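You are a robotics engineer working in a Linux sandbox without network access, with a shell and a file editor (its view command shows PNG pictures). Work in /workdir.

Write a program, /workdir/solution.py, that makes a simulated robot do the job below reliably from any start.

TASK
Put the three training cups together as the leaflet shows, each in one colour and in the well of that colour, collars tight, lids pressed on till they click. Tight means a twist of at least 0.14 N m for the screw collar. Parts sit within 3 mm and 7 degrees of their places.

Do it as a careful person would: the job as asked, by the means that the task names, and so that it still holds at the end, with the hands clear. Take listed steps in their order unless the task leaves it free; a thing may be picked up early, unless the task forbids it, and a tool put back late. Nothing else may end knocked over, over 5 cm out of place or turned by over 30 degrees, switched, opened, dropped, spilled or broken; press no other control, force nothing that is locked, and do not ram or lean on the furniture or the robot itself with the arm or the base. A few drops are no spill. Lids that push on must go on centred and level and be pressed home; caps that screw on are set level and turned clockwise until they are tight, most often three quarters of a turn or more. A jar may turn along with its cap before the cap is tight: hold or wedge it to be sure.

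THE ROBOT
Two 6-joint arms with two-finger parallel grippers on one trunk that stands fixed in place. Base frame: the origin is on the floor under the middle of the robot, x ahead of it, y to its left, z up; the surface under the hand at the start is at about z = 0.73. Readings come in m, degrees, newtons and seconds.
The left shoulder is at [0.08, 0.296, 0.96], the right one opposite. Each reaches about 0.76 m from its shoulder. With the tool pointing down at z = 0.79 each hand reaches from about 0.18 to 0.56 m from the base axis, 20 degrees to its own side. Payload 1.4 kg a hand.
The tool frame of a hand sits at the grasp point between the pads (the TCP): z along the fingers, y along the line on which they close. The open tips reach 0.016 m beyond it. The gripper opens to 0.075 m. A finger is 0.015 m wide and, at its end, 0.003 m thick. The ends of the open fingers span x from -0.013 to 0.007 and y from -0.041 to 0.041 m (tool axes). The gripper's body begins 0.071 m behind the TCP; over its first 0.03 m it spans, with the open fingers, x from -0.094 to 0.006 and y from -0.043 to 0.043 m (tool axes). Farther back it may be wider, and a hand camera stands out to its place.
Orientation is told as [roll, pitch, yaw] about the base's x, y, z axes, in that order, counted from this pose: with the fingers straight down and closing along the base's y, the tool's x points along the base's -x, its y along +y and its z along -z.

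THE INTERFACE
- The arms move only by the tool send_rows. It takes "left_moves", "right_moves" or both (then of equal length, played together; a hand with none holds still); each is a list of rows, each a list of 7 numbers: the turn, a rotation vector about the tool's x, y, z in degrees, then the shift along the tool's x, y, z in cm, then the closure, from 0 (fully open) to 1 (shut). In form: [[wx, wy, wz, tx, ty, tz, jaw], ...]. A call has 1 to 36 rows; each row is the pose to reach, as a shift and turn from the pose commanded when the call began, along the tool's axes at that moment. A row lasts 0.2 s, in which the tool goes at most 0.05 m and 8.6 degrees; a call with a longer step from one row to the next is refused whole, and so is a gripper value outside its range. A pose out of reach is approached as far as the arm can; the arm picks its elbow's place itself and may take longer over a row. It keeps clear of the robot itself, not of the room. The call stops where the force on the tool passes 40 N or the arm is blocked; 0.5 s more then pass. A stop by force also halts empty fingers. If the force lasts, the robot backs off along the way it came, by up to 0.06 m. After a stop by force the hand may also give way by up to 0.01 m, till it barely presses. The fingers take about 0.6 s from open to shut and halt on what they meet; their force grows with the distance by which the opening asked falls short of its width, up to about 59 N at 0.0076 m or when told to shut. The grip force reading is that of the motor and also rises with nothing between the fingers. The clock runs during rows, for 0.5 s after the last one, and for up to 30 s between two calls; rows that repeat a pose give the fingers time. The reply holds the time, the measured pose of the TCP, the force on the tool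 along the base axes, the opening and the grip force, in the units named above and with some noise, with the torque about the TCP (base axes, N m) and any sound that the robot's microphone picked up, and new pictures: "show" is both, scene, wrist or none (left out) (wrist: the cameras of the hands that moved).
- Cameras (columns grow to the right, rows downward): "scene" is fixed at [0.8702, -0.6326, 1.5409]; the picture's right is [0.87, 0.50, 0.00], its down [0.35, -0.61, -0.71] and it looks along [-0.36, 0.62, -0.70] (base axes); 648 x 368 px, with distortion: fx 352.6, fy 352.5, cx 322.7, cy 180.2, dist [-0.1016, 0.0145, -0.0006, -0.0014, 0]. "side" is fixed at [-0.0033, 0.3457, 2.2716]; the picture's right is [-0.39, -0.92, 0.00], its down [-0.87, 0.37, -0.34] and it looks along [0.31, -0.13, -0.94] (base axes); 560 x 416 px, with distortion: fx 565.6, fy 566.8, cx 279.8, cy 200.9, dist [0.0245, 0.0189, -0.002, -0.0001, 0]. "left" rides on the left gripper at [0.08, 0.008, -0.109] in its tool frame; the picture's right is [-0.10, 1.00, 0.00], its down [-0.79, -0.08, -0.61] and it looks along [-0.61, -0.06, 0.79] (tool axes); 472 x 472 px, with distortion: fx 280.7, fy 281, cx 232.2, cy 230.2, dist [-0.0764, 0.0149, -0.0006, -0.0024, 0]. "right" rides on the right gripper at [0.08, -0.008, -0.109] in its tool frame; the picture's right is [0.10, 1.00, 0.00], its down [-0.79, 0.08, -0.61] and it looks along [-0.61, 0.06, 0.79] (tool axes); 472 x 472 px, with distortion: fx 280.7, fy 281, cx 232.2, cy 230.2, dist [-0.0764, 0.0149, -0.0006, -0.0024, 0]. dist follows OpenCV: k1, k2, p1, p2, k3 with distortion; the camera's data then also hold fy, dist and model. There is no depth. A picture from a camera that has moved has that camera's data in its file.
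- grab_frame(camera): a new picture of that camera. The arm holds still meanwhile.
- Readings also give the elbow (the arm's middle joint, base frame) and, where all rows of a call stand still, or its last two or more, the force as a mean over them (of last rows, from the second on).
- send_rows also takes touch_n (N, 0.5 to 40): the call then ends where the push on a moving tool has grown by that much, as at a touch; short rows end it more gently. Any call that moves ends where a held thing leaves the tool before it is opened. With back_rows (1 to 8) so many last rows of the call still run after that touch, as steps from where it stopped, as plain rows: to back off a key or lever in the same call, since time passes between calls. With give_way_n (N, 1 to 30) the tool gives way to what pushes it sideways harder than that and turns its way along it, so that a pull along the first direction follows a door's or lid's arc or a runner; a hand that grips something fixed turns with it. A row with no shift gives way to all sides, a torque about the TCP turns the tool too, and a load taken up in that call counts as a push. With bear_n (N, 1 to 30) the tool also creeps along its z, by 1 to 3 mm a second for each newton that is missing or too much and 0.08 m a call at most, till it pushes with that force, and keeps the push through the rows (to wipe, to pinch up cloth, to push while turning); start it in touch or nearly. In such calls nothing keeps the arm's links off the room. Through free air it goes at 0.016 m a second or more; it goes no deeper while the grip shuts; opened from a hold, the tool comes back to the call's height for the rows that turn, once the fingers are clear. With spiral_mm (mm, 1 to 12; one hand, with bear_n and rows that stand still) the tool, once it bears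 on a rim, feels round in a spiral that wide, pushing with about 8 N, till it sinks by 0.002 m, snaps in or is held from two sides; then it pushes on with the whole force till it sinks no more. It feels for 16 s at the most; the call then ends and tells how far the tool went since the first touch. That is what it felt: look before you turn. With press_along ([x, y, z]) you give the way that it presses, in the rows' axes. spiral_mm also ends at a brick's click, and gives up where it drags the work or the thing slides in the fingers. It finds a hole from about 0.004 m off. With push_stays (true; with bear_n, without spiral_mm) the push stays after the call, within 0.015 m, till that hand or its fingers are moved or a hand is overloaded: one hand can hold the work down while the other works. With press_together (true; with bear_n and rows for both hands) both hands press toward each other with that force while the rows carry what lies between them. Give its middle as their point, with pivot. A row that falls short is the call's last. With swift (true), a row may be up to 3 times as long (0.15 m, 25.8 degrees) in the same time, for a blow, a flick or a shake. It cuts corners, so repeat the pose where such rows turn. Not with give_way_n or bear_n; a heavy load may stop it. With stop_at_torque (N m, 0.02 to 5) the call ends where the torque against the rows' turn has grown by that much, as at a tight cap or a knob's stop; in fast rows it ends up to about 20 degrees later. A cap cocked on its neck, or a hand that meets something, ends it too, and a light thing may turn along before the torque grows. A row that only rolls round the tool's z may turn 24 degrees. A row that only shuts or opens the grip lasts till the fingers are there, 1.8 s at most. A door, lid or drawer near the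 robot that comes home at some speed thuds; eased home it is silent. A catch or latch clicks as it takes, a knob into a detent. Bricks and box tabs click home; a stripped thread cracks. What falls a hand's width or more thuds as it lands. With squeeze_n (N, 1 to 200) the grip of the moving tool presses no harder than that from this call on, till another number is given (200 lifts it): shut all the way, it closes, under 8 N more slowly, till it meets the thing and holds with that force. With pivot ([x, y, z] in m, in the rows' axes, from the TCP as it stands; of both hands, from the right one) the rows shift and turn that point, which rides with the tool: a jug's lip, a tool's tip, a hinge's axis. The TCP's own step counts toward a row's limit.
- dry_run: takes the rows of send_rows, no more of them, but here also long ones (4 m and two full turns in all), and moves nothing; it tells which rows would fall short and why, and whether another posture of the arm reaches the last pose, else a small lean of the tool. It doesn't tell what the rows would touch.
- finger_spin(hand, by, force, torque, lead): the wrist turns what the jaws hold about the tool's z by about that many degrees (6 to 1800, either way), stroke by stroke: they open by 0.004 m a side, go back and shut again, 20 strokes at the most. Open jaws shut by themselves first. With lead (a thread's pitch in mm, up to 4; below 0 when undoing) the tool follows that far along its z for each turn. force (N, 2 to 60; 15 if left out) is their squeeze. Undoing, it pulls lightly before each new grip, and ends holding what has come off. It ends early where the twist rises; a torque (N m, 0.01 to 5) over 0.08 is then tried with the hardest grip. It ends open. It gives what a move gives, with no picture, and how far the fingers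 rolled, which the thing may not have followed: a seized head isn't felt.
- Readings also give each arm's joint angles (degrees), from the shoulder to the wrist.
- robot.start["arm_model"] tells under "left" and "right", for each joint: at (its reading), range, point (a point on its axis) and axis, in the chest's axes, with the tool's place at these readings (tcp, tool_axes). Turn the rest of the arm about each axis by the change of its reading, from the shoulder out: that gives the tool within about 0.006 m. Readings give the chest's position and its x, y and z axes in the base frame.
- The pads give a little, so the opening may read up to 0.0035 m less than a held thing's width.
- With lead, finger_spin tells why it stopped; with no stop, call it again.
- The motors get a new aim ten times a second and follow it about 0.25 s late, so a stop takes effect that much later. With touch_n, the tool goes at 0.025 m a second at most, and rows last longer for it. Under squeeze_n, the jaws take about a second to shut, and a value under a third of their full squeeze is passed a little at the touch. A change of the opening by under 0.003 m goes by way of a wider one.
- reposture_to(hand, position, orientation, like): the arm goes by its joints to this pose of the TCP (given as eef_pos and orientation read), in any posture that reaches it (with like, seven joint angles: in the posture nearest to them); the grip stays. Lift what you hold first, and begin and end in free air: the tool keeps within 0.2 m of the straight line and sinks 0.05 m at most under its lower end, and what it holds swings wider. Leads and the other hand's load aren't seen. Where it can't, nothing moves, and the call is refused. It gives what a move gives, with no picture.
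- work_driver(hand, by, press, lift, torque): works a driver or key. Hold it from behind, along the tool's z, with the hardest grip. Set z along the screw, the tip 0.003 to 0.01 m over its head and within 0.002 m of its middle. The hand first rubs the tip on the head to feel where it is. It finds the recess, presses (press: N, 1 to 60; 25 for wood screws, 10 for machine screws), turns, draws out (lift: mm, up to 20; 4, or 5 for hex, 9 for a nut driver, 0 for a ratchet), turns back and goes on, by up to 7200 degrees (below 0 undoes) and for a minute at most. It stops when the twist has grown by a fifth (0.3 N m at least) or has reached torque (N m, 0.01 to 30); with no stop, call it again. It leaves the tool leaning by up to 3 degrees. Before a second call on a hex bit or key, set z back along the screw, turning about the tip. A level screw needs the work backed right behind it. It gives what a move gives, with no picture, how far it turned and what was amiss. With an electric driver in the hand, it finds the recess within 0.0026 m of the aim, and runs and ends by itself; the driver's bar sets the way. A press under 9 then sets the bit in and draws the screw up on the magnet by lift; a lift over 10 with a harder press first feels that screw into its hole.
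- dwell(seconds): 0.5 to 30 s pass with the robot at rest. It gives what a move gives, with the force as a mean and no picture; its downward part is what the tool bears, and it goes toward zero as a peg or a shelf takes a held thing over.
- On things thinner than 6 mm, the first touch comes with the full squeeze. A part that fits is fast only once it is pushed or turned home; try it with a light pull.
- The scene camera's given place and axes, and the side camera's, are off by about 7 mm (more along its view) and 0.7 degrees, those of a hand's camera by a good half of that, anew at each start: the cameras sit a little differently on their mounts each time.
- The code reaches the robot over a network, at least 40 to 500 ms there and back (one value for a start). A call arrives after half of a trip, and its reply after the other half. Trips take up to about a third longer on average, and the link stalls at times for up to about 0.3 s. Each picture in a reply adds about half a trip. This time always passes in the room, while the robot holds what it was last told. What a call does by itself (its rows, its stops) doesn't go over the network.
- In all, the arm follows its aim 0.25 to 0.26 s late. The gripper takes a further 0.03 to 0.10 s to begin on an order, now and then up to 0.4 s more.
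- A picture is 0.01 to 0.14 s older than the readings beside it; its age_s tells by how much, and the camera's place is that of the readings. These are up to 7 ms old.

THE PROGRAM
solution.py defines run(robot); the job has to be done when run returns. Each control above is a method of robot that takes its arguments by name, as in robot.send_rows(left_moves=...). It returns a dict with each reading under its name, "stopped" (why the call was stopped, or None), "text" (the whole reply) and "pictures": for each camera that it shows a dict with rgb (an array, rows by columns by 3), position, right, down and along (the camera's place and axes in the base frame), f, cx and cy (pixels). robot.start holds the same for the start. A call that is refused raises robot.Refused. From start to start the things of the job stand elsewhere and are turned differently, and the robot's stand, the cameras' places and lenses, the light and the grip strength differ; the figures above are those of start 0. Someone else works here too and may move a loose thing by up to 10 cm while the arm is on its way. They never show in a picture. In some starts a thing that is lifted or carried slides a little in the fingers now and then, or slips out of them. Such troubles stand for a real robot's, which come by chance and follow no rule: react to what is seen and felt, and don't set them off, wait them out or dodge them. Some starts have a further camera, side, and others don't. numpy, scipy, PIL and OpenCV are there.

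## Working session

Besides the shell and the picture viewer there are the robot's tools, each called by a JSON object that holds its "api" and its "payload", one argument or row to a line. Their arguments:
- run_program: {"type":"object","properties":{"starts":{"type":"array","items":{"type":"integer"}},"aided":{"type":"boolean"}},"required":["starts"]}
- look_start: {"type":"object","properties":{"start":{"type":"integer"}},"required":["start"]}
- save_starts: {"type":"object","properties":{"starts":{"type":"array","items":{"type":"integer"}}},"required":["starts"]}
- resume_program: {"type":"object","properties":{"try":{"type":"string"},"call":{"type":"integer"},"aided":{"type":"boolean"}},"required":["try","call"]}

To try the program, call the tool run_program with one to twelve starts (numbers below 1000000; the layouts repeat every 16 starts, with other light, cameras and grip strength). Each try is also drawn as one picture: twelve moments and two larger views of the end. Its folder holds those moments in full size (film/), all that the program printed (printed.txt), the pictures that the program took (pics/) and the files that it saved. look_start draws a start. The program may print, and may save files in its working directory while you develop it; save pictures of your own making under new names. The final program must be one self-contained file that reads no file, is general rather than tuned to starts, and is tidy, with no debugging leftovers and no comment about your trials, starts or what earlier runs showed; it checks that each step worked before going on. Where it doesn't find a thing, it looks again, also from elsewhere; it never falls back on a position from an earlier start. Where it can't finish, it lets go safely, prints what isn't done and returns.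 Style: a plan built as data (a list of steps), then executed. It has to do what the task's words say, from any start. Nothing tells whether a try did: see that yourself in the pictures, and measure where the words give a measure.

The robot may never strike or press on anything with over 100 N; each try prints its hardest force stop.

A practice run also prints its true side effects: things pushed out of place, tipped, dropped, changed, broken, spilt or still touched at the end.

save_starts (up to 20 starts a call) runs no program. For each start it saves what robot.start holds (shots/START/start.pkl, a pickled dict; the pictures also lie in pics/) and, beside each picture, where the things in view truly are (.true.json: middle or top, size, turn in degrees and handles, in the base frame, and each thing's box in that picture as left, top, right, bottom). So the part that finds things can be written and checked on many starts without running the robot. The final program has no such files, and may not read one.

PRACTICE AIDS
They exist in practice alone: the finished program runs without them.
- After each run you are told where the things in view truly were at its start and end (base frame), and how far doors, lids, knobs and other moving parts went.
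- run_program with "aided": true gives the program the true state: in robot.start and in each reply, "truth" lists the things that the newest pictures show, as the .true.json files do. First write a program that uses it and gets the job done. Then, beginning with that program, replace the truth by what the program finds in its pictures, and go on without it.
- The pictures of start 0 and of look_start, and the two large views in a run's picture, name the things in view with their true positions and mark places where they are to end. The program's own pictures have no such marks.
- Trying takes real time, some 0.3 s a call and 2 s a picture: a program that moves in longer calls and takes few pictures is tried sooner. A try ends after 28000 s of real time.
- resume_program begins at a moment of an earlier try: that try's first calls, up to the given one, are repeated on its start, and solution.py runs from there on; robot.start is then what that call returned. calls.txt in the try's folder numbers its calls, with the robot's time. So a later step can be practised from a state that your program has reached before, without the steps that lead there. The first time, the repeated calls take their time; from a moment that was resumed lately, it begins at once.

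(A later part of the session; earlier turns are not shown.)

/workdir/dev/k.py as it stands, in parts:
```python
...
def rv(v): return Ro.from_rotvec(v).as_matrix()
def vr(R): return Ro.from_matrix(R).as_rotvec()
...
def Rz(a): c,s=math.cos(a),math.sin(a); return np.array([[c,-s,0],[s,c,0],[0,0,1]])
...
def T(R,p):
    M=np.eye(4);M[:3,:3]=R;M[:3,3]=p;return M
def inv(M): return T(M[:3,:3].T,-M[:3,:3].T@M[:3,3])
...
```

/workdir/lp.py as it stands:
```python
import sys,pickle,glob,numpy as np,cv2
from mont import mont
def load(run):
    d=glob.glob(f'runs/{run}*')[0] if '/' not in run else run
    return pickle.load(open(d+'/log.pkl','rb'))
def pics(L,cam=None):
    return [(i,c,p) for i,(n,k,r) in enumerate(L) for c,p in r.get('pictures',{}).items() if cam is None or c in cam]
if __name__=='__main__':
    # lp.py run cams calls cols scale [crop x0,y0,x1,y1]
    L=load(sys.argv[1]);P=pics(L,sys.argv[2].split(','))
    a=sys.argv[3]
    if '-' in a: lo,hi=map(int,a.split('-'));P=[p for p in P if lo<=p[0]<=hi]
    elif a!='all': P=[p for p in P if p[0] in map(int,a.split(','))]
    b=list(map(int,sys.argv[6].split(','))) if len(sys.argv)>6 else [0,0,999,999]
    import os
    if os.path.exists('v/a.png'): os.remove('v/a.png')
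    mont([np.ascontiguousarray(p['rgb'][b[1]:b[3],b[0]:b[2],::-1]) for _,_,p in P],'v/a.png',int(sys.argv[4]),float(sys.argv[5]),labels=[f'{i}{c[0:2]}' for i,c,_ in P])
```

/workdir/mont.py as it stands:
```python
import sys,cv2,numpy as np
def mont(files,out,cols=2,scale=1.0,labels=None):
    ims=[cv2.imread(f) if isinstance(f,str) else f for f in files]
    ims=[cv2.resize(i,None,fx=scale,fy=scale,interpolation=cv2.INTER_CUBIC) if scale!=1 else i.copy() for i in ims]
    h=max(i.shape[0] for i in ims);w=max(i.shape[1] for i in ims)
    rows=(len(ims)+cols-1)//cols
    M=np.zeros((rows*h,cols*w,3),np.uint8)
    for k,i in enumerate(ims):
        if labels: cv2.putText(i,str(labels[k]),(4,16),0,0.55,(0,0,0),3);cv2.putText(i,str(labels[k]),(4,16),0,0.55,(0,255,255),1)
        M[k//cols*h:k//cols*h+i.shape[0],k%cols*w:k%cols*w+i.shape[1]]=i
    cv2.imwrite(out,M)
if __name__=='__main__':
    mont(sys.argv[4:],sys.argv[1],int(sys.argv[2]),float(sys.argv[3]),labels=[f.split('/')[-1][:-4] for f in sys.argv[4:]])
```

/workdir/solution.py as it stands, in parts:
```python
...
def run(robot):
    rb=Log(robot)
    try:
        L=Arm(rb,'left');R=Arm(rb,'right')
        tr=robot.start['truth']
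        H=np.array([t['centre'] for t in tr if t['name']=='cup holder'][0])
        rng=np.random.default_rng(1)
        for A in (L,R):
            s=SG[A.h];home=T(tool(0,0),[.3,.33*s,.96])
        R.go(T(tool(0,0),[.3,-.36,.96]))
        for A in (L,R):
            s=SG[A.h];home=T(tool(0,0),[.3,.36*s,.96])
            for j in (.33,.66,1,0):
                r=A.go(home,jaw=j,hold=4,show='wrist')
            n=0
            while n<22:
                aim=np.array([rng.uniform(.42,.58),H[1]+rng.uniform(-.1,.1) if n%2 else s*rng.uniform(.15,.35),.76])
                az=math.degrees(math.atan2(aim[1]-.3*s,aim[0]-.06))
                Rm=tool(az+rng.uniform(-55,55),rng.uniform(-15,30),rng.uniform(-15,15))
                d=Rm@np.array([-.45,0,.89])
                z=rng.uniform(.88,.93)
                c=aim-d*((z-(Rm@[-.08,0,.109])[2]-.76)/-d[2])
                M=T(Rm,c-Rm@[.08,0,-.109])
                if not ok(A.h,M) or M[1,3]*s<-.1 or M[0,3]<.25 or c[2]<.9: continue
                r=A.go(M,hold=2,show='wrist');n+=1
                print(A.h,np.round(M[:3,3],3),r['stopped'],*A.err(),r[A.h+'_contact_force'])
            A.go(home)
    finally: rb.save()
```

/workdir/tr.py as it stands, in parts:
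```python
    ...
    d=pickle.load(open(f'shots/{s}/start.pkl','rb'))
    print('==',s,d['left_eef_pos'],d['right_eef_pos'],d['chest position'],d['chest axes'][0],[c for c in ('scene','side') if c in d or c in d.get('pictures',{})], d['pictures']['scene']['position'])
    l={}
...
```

View /workdir/v/a.png

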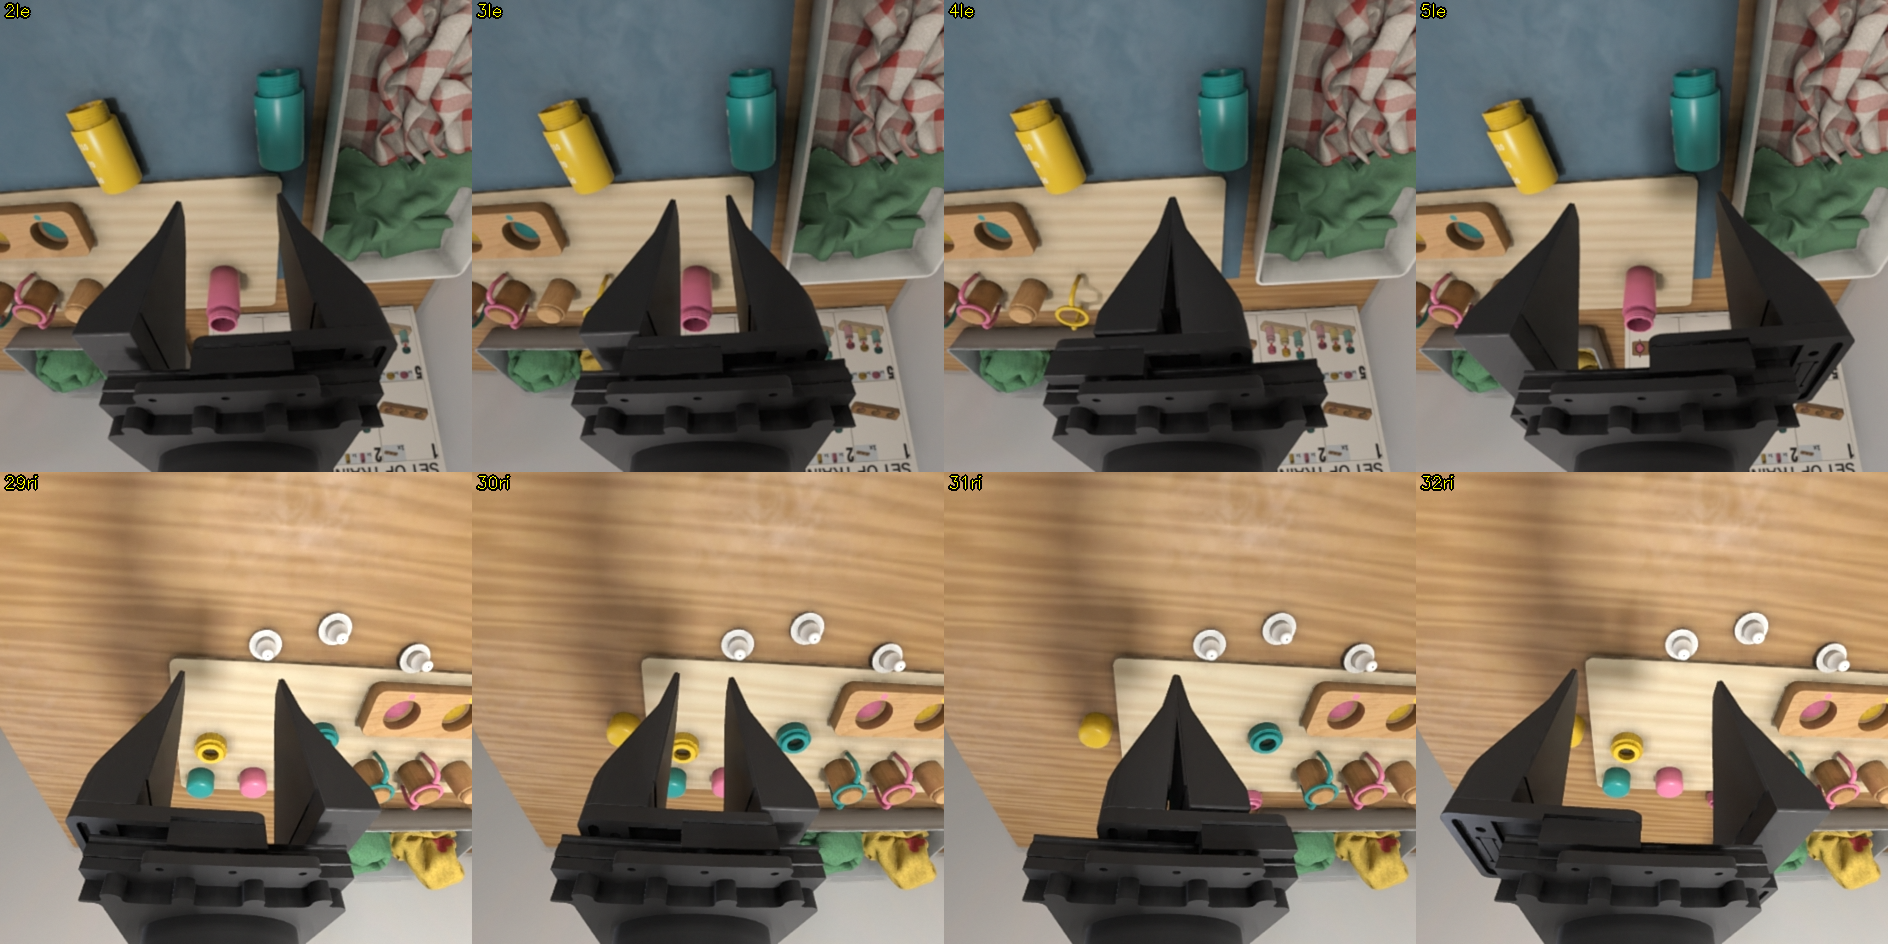

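```bash
cd /workdir; cat > dev/vis0.py <<'E'
from k import *
import cv2
MM=1e-3
def unit(v): return v/(np.linalg.norm(v,axis=-1,keepdims=True)+1e-12)
def app(M,X): return X@M[:3,:3].T+M[:3,3]
def twist(x): return T(rv(x[3:]),x[:3])
class Shape:
    def __init__(s,profile,handle=None,tube=0,closed=False):
        P=s.P=np.array(profile,float)*MM
        d=np.roll(P,-1,0)-P;s.N=unit(np.c_[d[:,1],-d[:,0]])
        s.grid=np.zeros((520,160),np.uint8)
        cv2.fillPoly(s.grid,[np.round((P+[0,.01])*4000*16).astype(np.int32)],1,shift=4)
        s.grid[:,0]=s.grid[:,1]
        ph=(np.arange(56)+.5)*2*np.pi/56;e=np.c_[np.cos(ph),np.sin(ph),0*ph];z=np.array([0,0,1.])
        X=[];A=[];B=[];Tn=[];K=[]
        for i,(r,h) in enumerate(P):
            a,b=s.N[i-1],s.N[i]
            if r<1e-3: continue
            X.append(r*e+h*z);A.append(a[0]*e+a[1]*z);B.append(b[0]*e+b[1]*z);Tn.append(np.cross(z,e))
            K.append(np.tile([a[0]*b[1]-a[1]*b[0]>0,a@b<.5],(len(e),1)))
        s.X,s.A,s.B,s.Tn,K=map(np.concatenate,(X,A,B,Tn,K));s.convex,s.sharp=K.T
        S=[]
        for i in range(len(P)):
            n=int(np.linalg.norm(d[i])/.00297+.7)
            if abs(s.N[i,0])>.2 and P[i,0]+d[i,0]/2>1e-3 and s.N[i,0]>0:
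                S+=[[*(P[i]+d[i]*(k+.5)/n),*s.N[i],g] for k in range(n) for g in (1,-1)]
        s.S=np.array(S);s.tube=tube*MM;s.H=np.zeros((0,3));s.Ht=np.zeros((0,3))
        if handle is not None:
            Hh=np.array(handle,float)*MM;H=[];Ht=[]
            for g in (1,-1):
                for a,b in zip(Hh,Hh[1:]):
                    n=int(np.linalg.norm(b-a)/.00297+.7)
                    for k in range(n):
                        p=a+(b-a)*(k+.5)/n;H.append([0,g*p[0],p[1]]);Ht.append([0,g*(b-a)[0],(b-a)[1]])
            s.H=np.array(H);s.Ht=unit(np.array(Ht))
            s.hg=np.full((200,160),255,np.uint8)
            cv2.polylines(s.hg,[np.round((Hh+[0,.08])*2000).astype(np.int32)],False,0)
            s.hg=cv2.distanceTransform(s.hg,cv2.DIST_L2,5)/2000
        al=np.r_[s.X,s.H];s.c=np.array([0,0,(al[:,2].max()+al[:,2].min())/2]);s.rad=np.linalg.norm(al-s.c,axis=1).max()+s.tube
    def inside(s,X):
        r=np.minimum((np.hypot(X[...,0],X[...,1])*4000+.5).astype(int),159);z=np.clip(((X[...,2]+.01)*4000+.5).astype(int),0,519)
        o=s.grid[z,r]>0
        if s.tube:
            d=s.hg[np.clip(((X[...,2]+.08)*2000+.5).astype(int),0,199),np.minimum((np.abs(X[...,1])*2000+.5).astype(int),159)]
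            o|=d*d+X[...,0]**2<(s.tube-.0004)**2
        return o
    def cand(s,C):
        V=C-s.X;fa=(V*s.A).sum(1)>0;fb=(V*s.B).sum(1)>0
        sil=s.convex&(fa!=fb);v1=sil|(s.sharp&fa&fb)
        r,h,nr,nz,g=s.S.T
        c=(r-nz*(C[2]-h)/nr)/max(math.hypot(C[0],C[1]),1e-6)
        ph=math.atan2(C[1],C[0])+g*np.arccos(np.clip(c,-1,1));co,si=np.cos(ph),np.sin(ph)
        X2=np.c_[r*co,r*si,h];N2=np.c_[nr*co,nr*si,nz];T2=np.c_[-nz*co,-nz*si,nr]
        n=unit(np.cross(s.Ht,C-s.H))
        X=np.r_[s.X,X2,s.H+s.tube*n,s.H-s.tube*n];N=np.r_[unit(s.A+s.B),N2,n,-n];Tn=np.r_[s.Tn,T2,s.Ht,s.Ht]
        k=np.ones(len(X)-len(s.X),bool)
        return X,Tn,N,np.r_[v1,np.abs(c)<1,np.ones(2*len(n),bool)],np.r_[sil,k]
class Holder:
    def __init__(s,well=27.5,depth=17,disc=21,dot=6,dx=35,top=27,hw=42,hl=145,cr=15,pitch=100):
        s.w,s.d,s.top,s.hw,s.hl,s.cr,s.pitch=[v*MM for v in (well,depth,top,hw,hl,cr,pitch)]
        X=[];N=[];Tn=[];K=[]
        def circle(x,y,z,r,n,k,g=1):
            ph=(np.arange(n)+.5)*2*np.pi/n;e=np.c_[np.cos(ph),np.sin(ph),0*ph]
            X.append(r*e*MM+np.array([x,y,z])*MM);N.append(g*e);Tn.append(np.cross([0,0,1],e));K.extend([k]*n)
        for i in range(3):
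            y=pitch*(1-i)
            circle(0,y,top,well,48,3,-1);circle(0,y,top-depth+.1,disc,40,i);circle(-dx,y,top+.1,dot,16,i)
        for g in (1,-1):
            y=np.linspace(-hl+cr,hl-cr,50);X.append(np.c_[0*y+g*hw,y,0*y+top]*MM);N.append(np.tile([g,0,0],(50,1)));Tn.append(np.tile([0,1,0],(50,1)));K.extend([4]*50)
            x=np.linspace(-hw+cr,hw-cr,12);X.append(np.c_[x,0*x+g*hl,0*x+top]*MM);N.append(np.tile([0,g,0],(12,1)));Tn.append(np.tile([1,0,0],(12,1)));K.extend([4]*12)
        s.X,s.N,s.Tn=map(np.concatenate,(X,N,Tn));s.K=np.array(K);s.c=np.array([0,0,.0135]);s.rad=.152
    def inside(s,X):
        x,y,z=X[...,0],X[...,1],X[...,2]
        yy=y-np.clip(np.round(y/s.pitch),-1,1)*s.pitch
        return (np.abs(x)<s.hw)&(np.abs(y)<s.hl)&(z>0)&(z<s.top)&~((x*x+yy*yy<s.w**2)&(z>s.top-s.d))
    def cand(s,C):
        o=np.ones(len(s.X),bool);return s.X,s.Tn,s.N,o,s.K<3
def hits(shape,O,V,far=1.):
    b=((shape.c-O)*V).sum(1);q=shape.rad**2-((shape.c-O)**2).sum(1)+b*b
    h=np.sqrt(np.maximum(q,0));t0=np.maximum(b-h,.0008);t1=np.minimum(b+h,far)
    m=(q>0)&(t1>t0);o=np.zeros(len(O),bool)
    if m.any():
        t=t0[m,None]+(t1-t0)[m,None]*np.linspace(0,1,64)**1.3
        o[m]=shape.inside(O[m,None]+t[...,None]*V[m,None]).any(1)
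    return o
def sg(x): return 1/(1+np.exp(-np.clip(x,-30,30)))
class View:
    def __init__(s,p):
        s.rgb=p['rgb'].astype(np.float32);s.h,s.w=s.rgb.shape[:2]
        s.K=np.array([[p['f'],0,p['cx']],[0,p.get('fy',p['f']),p['cy']],[0,0,1]]);s.dist=np.array(p.get('dist',np.zeros(5)),float)
        U,_,Vt=np.linalg.svd(np.c_[p['right'],p['down'],p['along']]);s.nom=T(U@Vt,p['position']);s.M=s.nom.copy();s.f=p['f']
        R,G,B=cv2.GaussianBlur(s.rgb,(0,0),.6).transpose(2,0,1)
        s.cls=np.dstack([sg(((np.minimum(G,B*1.15)-R)/(np.maximum(G,B)+20)-.28)/.04),
            sg(((G-B)/(G+20)-.52)/.04)*sg((G/(R+1)-.6)/.02)*sg((R-G)/6),
            sg(((B-G)/(R+20)-.02)/.015)*sg(((R-G)/(R+20)-.15)/.03),
            sg((.2-(R-B)/(R+10))/.03)*sg((G-110)/10)]).astype(np.float32)
        s.block=np.zeros((s.h,s.w),np.uint8)
    def px(s,Xc):
        z=np.maximum(Xc[:,2],1e-3);x=np.clip(Xc[:,0]/z,-1.6,1.6);y=np.clip(Xc[:,1]/z,-1.6,1.6);k1,k2,p1,p2,k3=s.dist;r=x*x+y*y;g=1+r*(k1+r*(k2+r*k3))
        return np.c_[s.K[0,0]*(x*g+2*p1*x*y+p2*(r+2*x*x))+s.K[0,2],s.K[1,1]*(y*g+p1*(r+2*y*y)+2*p2*x*y)+s.K[1,2]]
    def rays(s,U):
        u=cv2.undistortPointsIter(np.asarray(U,float).reshape(-1,1,2),s.K,s.dist,None,None,(3,20,1e-7)).reshape(-1,2)
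        return np.c_[u,np.ones(len(u))]
def contour(v,shape,M,others=()):
    Mc=inv(v.M)@M;C=inv(Mc)[:3,3]
    X,Tn,N,ok_,sil=shape.cand(C);i=np.flatnonzero(ok_)
    Xc=app(Mc,X[i]);U=v.px(Xc)
    m=(Xc[:,2]>.03)&(U>3).all(1)&(U[:,0]<v.w-4)&(U[:,1]<v.h-4)
    m[m]=v.block[U[m,1].astype(int),U[m,0].astype(int)]==0
    i=i[m];X,Tn,N,sil,U=X[i],Tn[i],N[i],sil[i],U[m]
    V=unit(C-X);o=unit(np.cross(Tn,V));o*=np.sign((o*N).sum(1))[:,None]
    m=~hits(shape,X+.0005*o+.0003*N+.0005*V,V)
    for sh,Mo in others:
        Q=inv(Mo)@M
        for k in (-.001,.001): m[m]&=~hits(sh,app(Q,X[m]+k*o[m]),V[m]@Q[:3,:3].T,np.linalg.norm(C))
    i,X,Tn,o,sil,U,V=[a[m] for a in (i,X,Tn,o,sil,U,V)]
    if not isinstance(shape,Holder): sil=sil&~hits(shape,X+.0012*o,-V)
    t=unit(v.px(app(Mc,X+Tn*1e-4))-U);n=np.c_[t[:,1],-t[:,0]];n*=np.sign((n*(v.px(app(Mc,X+o*1e-4))-U)).sum(1))[:,None]
    return i,X,U,n,sil
def sample(im,P): return cv2.remap(im,P[...,0].astype(np.float32),P[...,1].astype(np.float32),cv2.INTER_LINEAR,borderMode=cv2.BORDER_REPLICATE)
def edges(v,shape,M,col,k,others=()):
    i,X,U,n,sil=contour(v,shape,M,others)
    if len(i)<6: return None
    s=np.arange(-k-2,k+2.01,.5);P=U[:,None]+s[:,None]*n[:,None];t=np.c_[n[:,1],-n[:,0]][:,None]
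    c=(sample(v.rgb,P)+sample(v.rgb,P+t)+sample(v.rgb,P-t))/3
    d=c[:,2:]-c[:,:-2];d=d-.45*d.mean(2,keepdims=True);g=np.linalg.norm(d,axis=2);g=g[:,2:-2]+.5*(g[:,1:-3]+g[:,3:-1]);g/=2
    F=sample(v.cls,P);cc=np.minimum(shape.K[i],3) if isinstance(shape,Holder) else np.full(len(i),col)
    F=F[np.arange(len(i)),:,cc];fi,fo=F[:,:-8],F[:,8:];gm=g[:,1:-1]
    w=np.where(sil[:,None],np.clip(fi-fo,0,1)+.1*(col==3),np.minimum(fi,fo))
    if isinstance(shape,Holder): w[~sil]=1
    peak=(gm>=g[:,:-2])&(gm>g[:,2:])
    sc=np.sqrt(gm)*w*peak*np.exp(-.5*(s[4:-4]/k)**2);j=sc.argmax(1);r=np.arange(len(i))
    a,b,cg=g[r,j],g[r,j+1],g[r,j+2];off=s[4:-4][j]+.5*np.clip(.5*(a-cg)/np.minimum(a-2*b+cg,-1e-6),-.5,.5)
    W=np.minimum(w[r,j]*1.5,1)*b*b/(b*b+36)*peak[r,j]*np.where(sil,1,.5)
    E=U+off[:,None]*n;e=v.rays(E);tt=unit(v.rays(E+t[:,0])-e);nn=np.c_[-tt[:,1],tt[:,0]]
    return dict(i=i,X=X,e=e[:,:2],n=nn*v.f,w=W,off=off,U=U,E=E,sil=sil)
def resid(o,Mc,X=None):
    Y=app(Mc,o['X'] if X is None else X);u=Y[:,:2]/Y[:,2:];r=((u-o['e'])*o['n']).sum(1)
    g=np.c_[o['n'],-(u*o['n']).sum(1)]/Y[:,2:]
    return r,np.c_[g,np.cross(Y,g)]
def draw(v,obs,sc=2):
    im=cv2.resize(v.rgb.astype(np.uint8)[...,::-1],None,fx=sc,fy=sc,interpolation=cv2.INTER_CUBIC)
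    for o in obs:
        for u,s in zip(o['U'],o['sil']): cv2.circle(im,tuple(np.round(((u+.5)*sc-.5)*8).astype(int)),6,(255,0,0) if s else (0,255,0),-1,cv2.LINE_AA,3)
    return im
E
cat > dev/geo.py <<'E'
from vis0 import *
G0=dict(cup=dict(rb=26,zs=78,rn=21.5,h=98,ri=19,cb=2.,zs2=79.),ring=dict(ro=28.5,ri=22.5,t=5,y0=30,z0=2,y1=46,z1=0,y2=52,z2=-12,y3=52,z3=-35,y4=46,z4=-51,tube=4),
 collar=dict(r=26.5,zs=17,r2=22,h=25,ri=12.5),lid=dict(r=25,h=35,c=9,r0=25),spout=dict(r=21,z0=0.5,z1=3,rb=12,zb=13,rn=6.5,zn=21,h=38,rt=6.),
 holder=dict(well=27.5,depth=17,disc=21,dot=6,dx=35,top=27,hw=42,hl=145,pitch=100),peg=dict(r=26,zs=55,rn=21,h=62))
def mk(k,g):
    class o: pass
    o.__dict__;p=type('p',(),g)
    if k=='cup': return Shape([(0,0),(p.rb-p.cb,0),(p.rb,p.cb),(p.rb,p.zs),(p.rn,p.zs2),(p.rn,p.h),(p.ri,p.h),(p.ri,3),(0,3)])
    if k=='ring': return Shape([(p.ri,0),(p.ro,0),(p.ro,p.t),(p.ri,p.t)],[(p.y0,p.z0),(p.y1,p.z1),(p.y2,p.z2),(p.y3,p.z3),(p.y4,p.z4)],p.tube)
    if k=='collar': return Shape([(22,0),(p.r,0),(p.r,p.zs),(p.r2,p.zs),(p.r2,p.h),(p.ri,p.h),(p.ri,p.zs),(22,p.zs-.5)])
    if k=='lid': return Shape([(0,0),(p.r0,0)]+[(p.r-p.c+p.c*math.cos(a),p.h-p.c+p.c*math.sin(a)) for a in np.linspace(0,np.pi/2,5)]+[(0,p.h)])
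    if k=='spout': return Shape([(0,0),(16,0),(16,p.z0),(p.r,p.z0),(p.r,p.z1),(p.rb,p.z1),(p.rb,p.zb),(p.rn,p.zn),(p.rt,p.h-3),(p.rt-3,p.h),(0,p.h)])
    if k=='peg': return Shape([(0,0),(p.r,0),(p.r,p.zs),(p.rn,p.zs),(p.rn,p.h),(0,p.h)])
    return Holder(**g)
KIND={'training cup':'cup','handle ring':'ring','drinking spout':'spout','screw collar':'collar','cup lid':'lid','cup holder':'holder'}
MID={'cup':.049,'ring':-.0245,'spout':.019,'collar':.0125,'lid':.0175,'holder':.0135}
E
cat > t2.py <<'E'
import sys;sys.path.insert(0,'dev')
from geo import *
from lp import *
import json
def scene(truth,H):
    O=[];idx={'cup':[2,1,0],'ring':[2,1,0]}
    for t in truth:
        k=KIND.get(t['name'])
        if not k: continue
        R=Rz(t['yaw']*D) if k=='ring' else np.eye(3)
        O.append(dict(k=k,M=T(R,np.array(t['centre'])-[0,0,MID[k]]),tilt=t['tilt'],col=None))
    for y in (-.09,0,.09): O.append(dict(k='peg',M=T(np.eye(3),[H[0]+.145,H[1]+y,.741]),tilt=1,col=None))
    return O
def coarse(v,O,S):
    # image shift search
    acc=np.zeros((121,121))
    for o in O:
        if o['k']=='peg' or o['tilt']: continue
        i,X,U,n,sil=contour(v,S[o['k']],o['M'])
        if sil.sum()<10: continue
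        cs=S['holder'].K[i] if o['k']=='holder' else np.full(len(i),o['col'])
        for c in set(cs[sil]):
            m=sil&(cs==c);F=cv2.copyMakeBorder(cv2.GaussianBlur(v.cls[...,c],(0,0),1.5),64,64,64,64,cv2.BORDER_REPLICATE)
            for u,nn in zip(U[m][::2],n[m][::2]):
                a=np.round(u-2.5*nn).astype(int)+4;b=np.round(u+2.5*nn).astype(int)+4
                acc+=F[a[1]:a[1]+121,a[0]:a[0]+121]-F[b[1]:b[1]+121,b[0]:b[0]+121]
    y,x=np.unravel_index(acc.argmax(),acc.shape)
    v.M=v.M@T(rv(np.array([(y-60),-(x-60),0])/v.f/1.15),[0,0,0])
def observe(v,O,S,k):
    obs=[]
    for o in O:
        if o['k']=='peg' or o['tilt']: continue
        c=app(inv(v.M)@o['M'],S[o['k']].c[None])[0]
        if c[2]<.03 or np.linalg.norm(c)>.42: continue
        e=edges(v,S[o['k']],o['M'],o['col'],k,[(S[p['k']],p['M']) for p in O if p is not o and np.linalg.norm((p['M']-o['M'])[:3,3])<.25])
        if e: e['o']=o;obs.append(e)
    return obs
def fitcam(v,O,S,ks):
    obs=[];H=np.eye(6);q=0
    for k in ks:
        obs=observe(v,O,S,k)
        if not obs: break
        for it in range(4):
            H=np.diag([1/.015**2]*3+[1/.1**2]*3);Dl=inv(v.M)@v.nom;b=H@np.r_[Dl[:3,3],vr(Dl[:3,:3])];q=0;n=0
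            for e in obs:
                r,J=resid(e,inv(v.M)@e['o']['M']);w=e['w']/(1+(r/(k/4))**2)**2;H=H+J.T@(J*w[:,None]);b=b+J.T@(w*r);q+=w[e['sil']].sum();n+=e['sil'].sum()
            v.M=v.M@inv(twist(-np.linalg.solve(H,b)));q/=n+1
    v.obs=obs;v.H=H;v.q=q
def blockdark(v):
    m=(v.rgb.max(2)<75)&(v.rgb.max(2)-v.rgb.min(2)<26);m[:185]=0;m[350:]=1
    n,l=cv2.connectedComponents(cv2.morphologyEx(m.astype(np.uint8),cv2.MORPH_OPEN,np.ones((3,3))));v.block=cv2.dilate((l==l[460,236]).astype(np.uint8),np.ones((9,9)))
if __name__=='__main__':
    S={k:mk(k,g) for k,g in G0.items()};ALL={}
    for run in ('003','004_start0','004_start3','004_start10','004_start13'):
        L=load(run);tr=L[0][2]['truth'];H=[t['centre'] for t in tr if t['name']=='cup holder'][0];O=scene(tr,H)
        s0=[View(L[0][2]['pictures'][c]) for c in ('scene','side')]
        for o in O:
            sc=np.zeros(3)
            for v in s0:
                U=v.px(app(inv(v.M)@o['M'],S[o['k']].c[None]+[0,0,.024*(o['k']=='ring')]))[0].astype(int);sc+=v.cls[U[1]-8:U[1]+9,U[0]-8:U[0]+9,:3].sum((0,1))
            o['col']=3 if o['k']=='spout' else int(sc.argmax())
        print(run,[(o['k'],o['col']) for o in O if o['k'] in('cup','ring','lid','collar')])
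        V=[]
        for i,c,p in pics(L,('left','right')):
            v=View(p);v.i=i;v.hand=c;v.r={a:b for a,b in L[i][2].items() if a!='pictures'};blockdark(v)
            coarse(v,O,S);fitcam(v,O,S,(16,12,8,6,4,3));V.append((i,c,v.M,v.q,v.H))
        ALL[run]=(O,V);print(np.round([x[3] for x in V],1))
    pickle.dump(ALL,open('cams.pkl','wb'))
E
time python3 t2.py
```

```text
003 [('cup', 0), ('ring', 0), ('cup', 1), ('ring', 1), ('cup', 2), ('ring', 2), ('collar', 0), ('lid', 0), ('collar', 1), ('lid', 1), ('collar', 2), ('lid', 2)]
[0.8 0.5 0.4 0.2 0.2 0.4 0.5 0.3 0.2 0.3 0.4 0.3 0.3 0.4 0.3 0.4 0.5 0.4
 0.5 0.8 0.  0.7 0.4 0.2 0.3 0.1 0.2 0.5 0.2 0.5]
004_start0 [('cup', 0), ('ring', 0), ('cup', 1), ('ring', 1), ('cup', 2), ('ring', 2), ('collar', 0), ('lid', 0), ('collar', 1), ('lid', 1), ('collar', 2), ('lid', 2)]
[0.8 0.5 0.5 0.4 0.4 0.5 0.4 0.3 0.4 0.3 0.3 0.3 0.3 0.3 0.3 0.3 0.2 0.2
 0.3 0.3 0.2 0.3 0.4 0.3 0.2 0.3 0.3 0.2 0.6 0.7 0.8 0.6 0.5 0.3 0.5 0.3
 0.3 0.1 0.4 0.  0.3 0.1 0.2 0.1 0.4 0.3 0.3 0.3 0.5 0.4 0.4 0.1 0.4 0.1]
004_start3 [('cup', 0), ('ring', 0), ('cup', 1), ('ring', 1), ('cup', 2), ('ring', 2), ('collar', 0), ('lid', 0), ('collar', 1), ('lid', 1), ('collar', 2), ('lid', 2)]
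[0.7 0.  0.  0.  0.  0.  0.4 0.3 0.4 0.3 0.3 0.1 0.3 0.3 0.1 0.3 0.3 0.3
 0.4 0.3 0.4 0.2 0.2 0.2 0.4 0.1 0.  0.2 0.8 0.7 0.8 0.7 0.4 0.3 0.4 0.2
 0.3 0.3 0.3 0.3 0.3 0.4 0.5 0.3 0.5 0.2 0.5 0.4 0.4 0.2 0.4 0.3 0.4 0.2]
004_start10 [('cup', 0), ('ring', 0), ('cup', 1), ('ring', 1), ('cup', 2), ('ring', 2), ('collar', 0), ('lid', 0), ('collar', 1), ('lid', 1), ('collar', 2), ('lid', 2)]
[0.  0.6 0.5 0.5 0.5 0.5 0.3 0.3 0.3 0.3 0.4 0.3 0.3 0.2 0.3 0.3 0.2 0.3
 0.3 0.3 0.2 0.3 0.3 0.3 0.4 0.4 0.3 0.2 0.7 0.7 0.7 0.7 0.5 0.3 0.3 0.3
 0.4 0.2 0.4 0.2 0.3 0.3 0.4 0.3 0.4 0.3 0.4 0.3 0.4 0.3 0.4 0.2 0.5 0.3]
004_start13 [('cup', 0), ('ring', 0), ('cup', 1), ('ring', 1), ('cup', 2), ('ring', 2), ('collar', 0), ('lid', 0), ('collar', 1), ('lid', 1), ('collar', 2), ('lid', 2)]
[0.3 0.3 0.2 0.2 0.4 0.3 0.3 0.2 0.2 0.2 0.3 0.2 0.2 0.3 0.2 0.1 0.3 0.3
 0.3 0.2 0.3 0.2 0.4 0.1 0.4 0.2 0.4 0.1 0.5 0.5 0.4 0.5 0.3 0.2 0.4 0.
 0.3 0.2 0.3 0.2 0.3 0.3 0.3 0.1 0.3 0.1 0.3 0.1 0.3 0.3 0.3 0.1 0.3 0.2]
real	2m23.582s
user	2m14.696s
sys	0m2.163s
```

```bash
cd /workdir; cat > t3.py <<'E'
from t2 import *
run=sys.argv[1];ids=list(map(int,sys.argv[2].split(',')))
G=pickle.load(open('G.pkl','rb')) if glob.glob('G.pkl') else G0
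S={k:mk(k,g) for k,g in G.items()};O,V=pickle.load(open('cams.pkl','rb'))[run];L=load(run);ims=[]
for i,c,M,q,H in V:
    if i in ids:
        v=View(L[i][2]['pictures'][c]);v.M=M;blockdark(v)
        obs=[]
        for o in O:
            _,X,U,n,sil=contour(v,S[o['k']],o['M']);obs.append(dict(U=U,sil=sil))
        ims.append(draw(v,obs)[:640]);Dl=inv(v.nom)@M;print(i,np.round(Dl[:3,3]*1000,1),np.round(vr(Dl[:3,:3])/D,1))
mont(ims,'v/a.png',2,1)
E
python3 t3.py 003 2,3,8,13
```

```text
2 [ 3.5 -1.3 -5.7] [ 1.4 -0.6 -0.5]
3 [ 4.9 12.8 -8.8] [ 4.7 -0.  -0.7]
8 [-2.8 -0.4 -3.3] [ 1.9 -0.1 -0.2]
13 [ 1.   5.8 -3.8] [ 2.6  0.5 -0.1]
```

View /workdir/v/a.png

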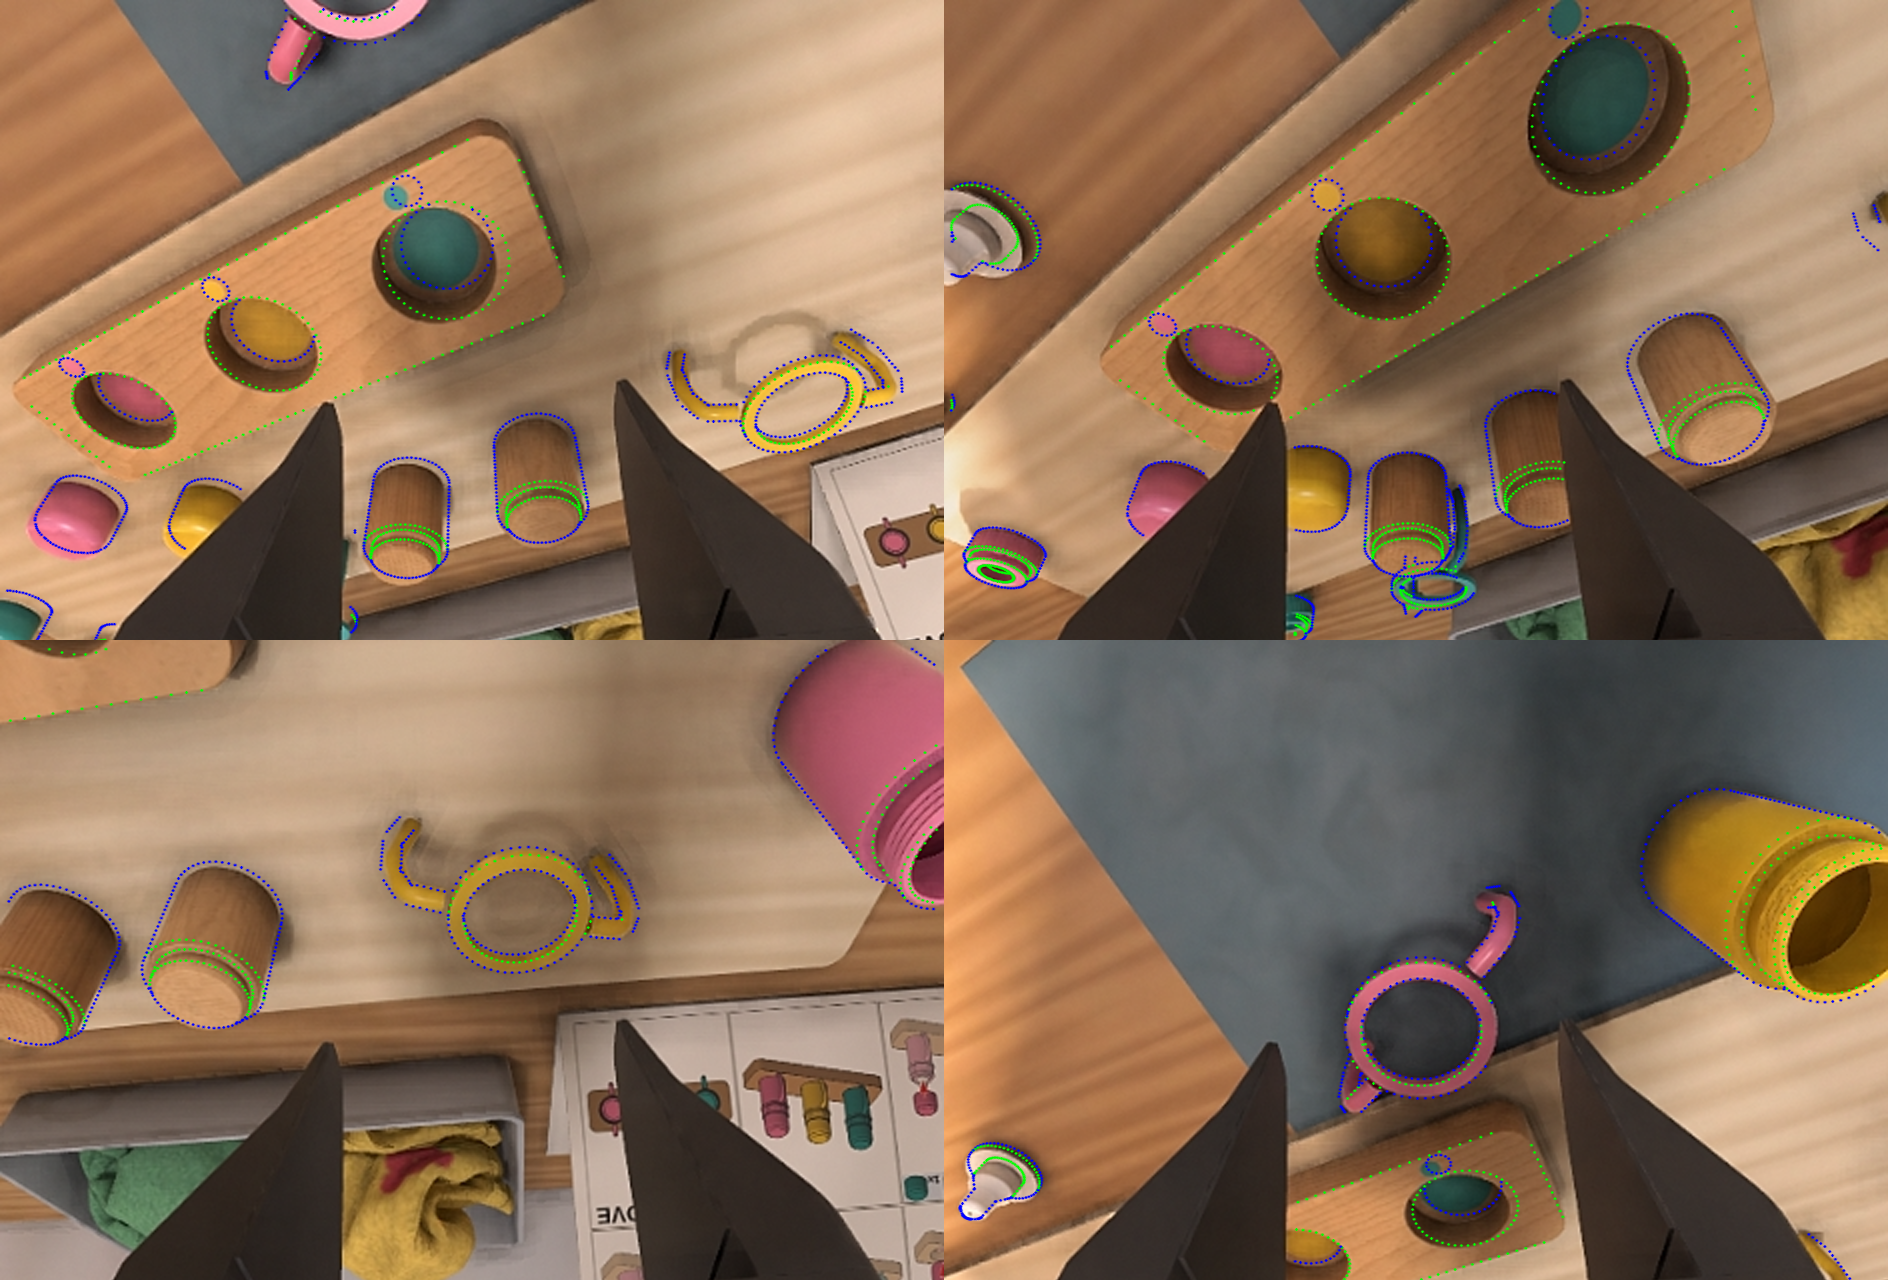

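```bash
cd /workdir; cat > t4.py <<'E'
from t2 import *
import copy,multiprocessing as mp
G=pickle.load(open('G.pkl','rb')) if glob.glob('G.pkl') else copy.deepcopy(G0)
if not glob.glob('G.pkl'):
    G['holder'].update(pitch=95,disc=20,dot=5.5);G['spout'].update(z0=6,z1=8.5,zb=17,zn=24);G['ring'].update(tube=3.6)
exec(sys.argv[3] if len(sys.argv)>3 else '')
ALL=pickle.load(open('cams.pkl','rb'));LS={r:load(r) for r in ALL}
fixed={('holder','top'),('cup','h'),('spout','h'),('lid','h'),('collar','h')} 
names=[(k,n) for k in G if k!='peg' for n in G[k] if (k,n) not in fixed and not(k=='ring' and n=='y0')]
def work(a):
    run,j,re=a;O,V=ALL[run];i,c,M,q,_=V[j]
    v=View(LS[run][i][2]['pictures'][c]);blockdark(v)
    if re: coarse(v,O,S);fitcam(v,O,S,(16,12,8,6,4,3))
    else: v.M=M;fitcam(v,O,S,(4,3))
    n=len(names);H=np.zeros((n+6,n+6));b=np.zeros(n+6);H[:6,:6]=np.diag([1/.015**2]*3+[1/.1**2]*3)
    if v.q>QM:
      for e in v.obs:
        Mc=inv(v.M)@e['o']['M'];C=inv(Mc)[:3,3];r,J=resid(e,Mc);Jp=np.zeros((len(r),n))
        for m,(k,nm) in enumerate(names):
            if k==e['o']['k']:
                X=SD[m].cand(C)[0]
                if len(X)==len(S[k].cand(C)[0]): Jp[:,m]=(resid(e,Mc,X[e['i']])[0]-r)/.003
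        J=np.c_[J,Jp];w=e['w']/(1+(r/1.2)**2)**2;H+=J.T@(J*w[:,None]);b+=J.T@(w*r)
    K=H[6:,:6]@np.linalg.inv(H[:6,:6])
    return (i,c,v.M,v.q,v.H),H[6:,6:]-K@H[:6,6:],b[6:]-K@b[:6]
for it in range(int(sys.argv[1])):
    S={k:mk(k,g) for k,g in G.items()};SD=[mk(k,{**G[k],n:G[k][n]+.003}) for k,n in names];QM=.35
    jobs=[(r,j,it==0 and sys.argv[2]=='1') for r in ALL for j in range(len(ALL[r][1]))]
    with mp.get_context('fork').Pool(2) as P: res=P.map(work,jobs)
    H=np.eye(len(names))*3;b=0
    for (r,j,_),(x,h,bb) in zip(jobs,res): ALL[r][1][j]=x;H=H+h;b=b+bb
    d=np.clip(-1.6*np.linalg.solve(H,b),-1.5,1.5)
    for (k,n),x in zip(names,d): G[k][n]=round(G[k][n]+x,3)
    print(it,np.mean([x[0][3] for x in res]),np.abs(d).max())
for k in G: print(k,{n:round(float(x),1) for n,x in G[k].items()})
pickle.dump(G,open('G.pkl','wb'));pickle.dump(ALL,open('cams.pkl','wb'))
E
export OMP_NUM_THREADS=1 OPENBLAS_NUM_THREADS=1; sed -i '1a cv2=__import__("cv2");cv2.setNumThreads(1)' t2.py; time python3 t4.py 7 1
```

```text
0 0.3623370300949943 1.5
1 0.49502870121363596 1.5
2 0.5315350675185133 1.5
3 0.5375141904510995 1.5
4 0.5411409691109067 1.5
5 0.5427565879242803 1.4545229211513995
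6 0.5440947656289261 0.8741220815264031
cup {'rb': 25.7, 'zs': 80.3, 'rn': 20.9, 'h': 98.0, 'ri': 18.2, 'cb': 2.0, 'zs2': 80.0}
ring {'ro': 27.9, 'ri': 22.2, 't': 4.2, 'y0': 30.0, 'z0': 0.3, 'y1': 45.5, 'z1': -1.4, 'y2': 50.4, 'z2': -17.9, 'y3': 50.3, 'z3': -25.2, 'y4': 43.2, 'z4': -53.1, 'tube': 4.0}
collar {'r': 26.1, 'zs': 17.2, 'r2': 20.6, 'h': 25.0, 'ri': 13.4}
lid {'r': 24.6, 'h': 35.0, 'c': 8.8, 'r0': 24.7}
spout {'r': 21.0, 'z0': 7.0, 'z1': 7.5, 'rb': 12.6, 'zb': 18.8, 'rn': 8.3, 'zn': 21.6, 'h': 38.0, 'rt': 7.4}
holder {'well': 27.0, 'depth': 19.6, 'disc': 19.9, 'dot': 4.7, 'dx': 34.3, 'top': 27.0, 'hw': 41.8, 'hl': 144.8, 'pitch': 95.0}
peg {'r': 26.0, 'zs': 55.0, 'rn': 21.0, 'h': 62.0}
real	4m32.202s
user	7m50.996s
sys	0m21.314s
```

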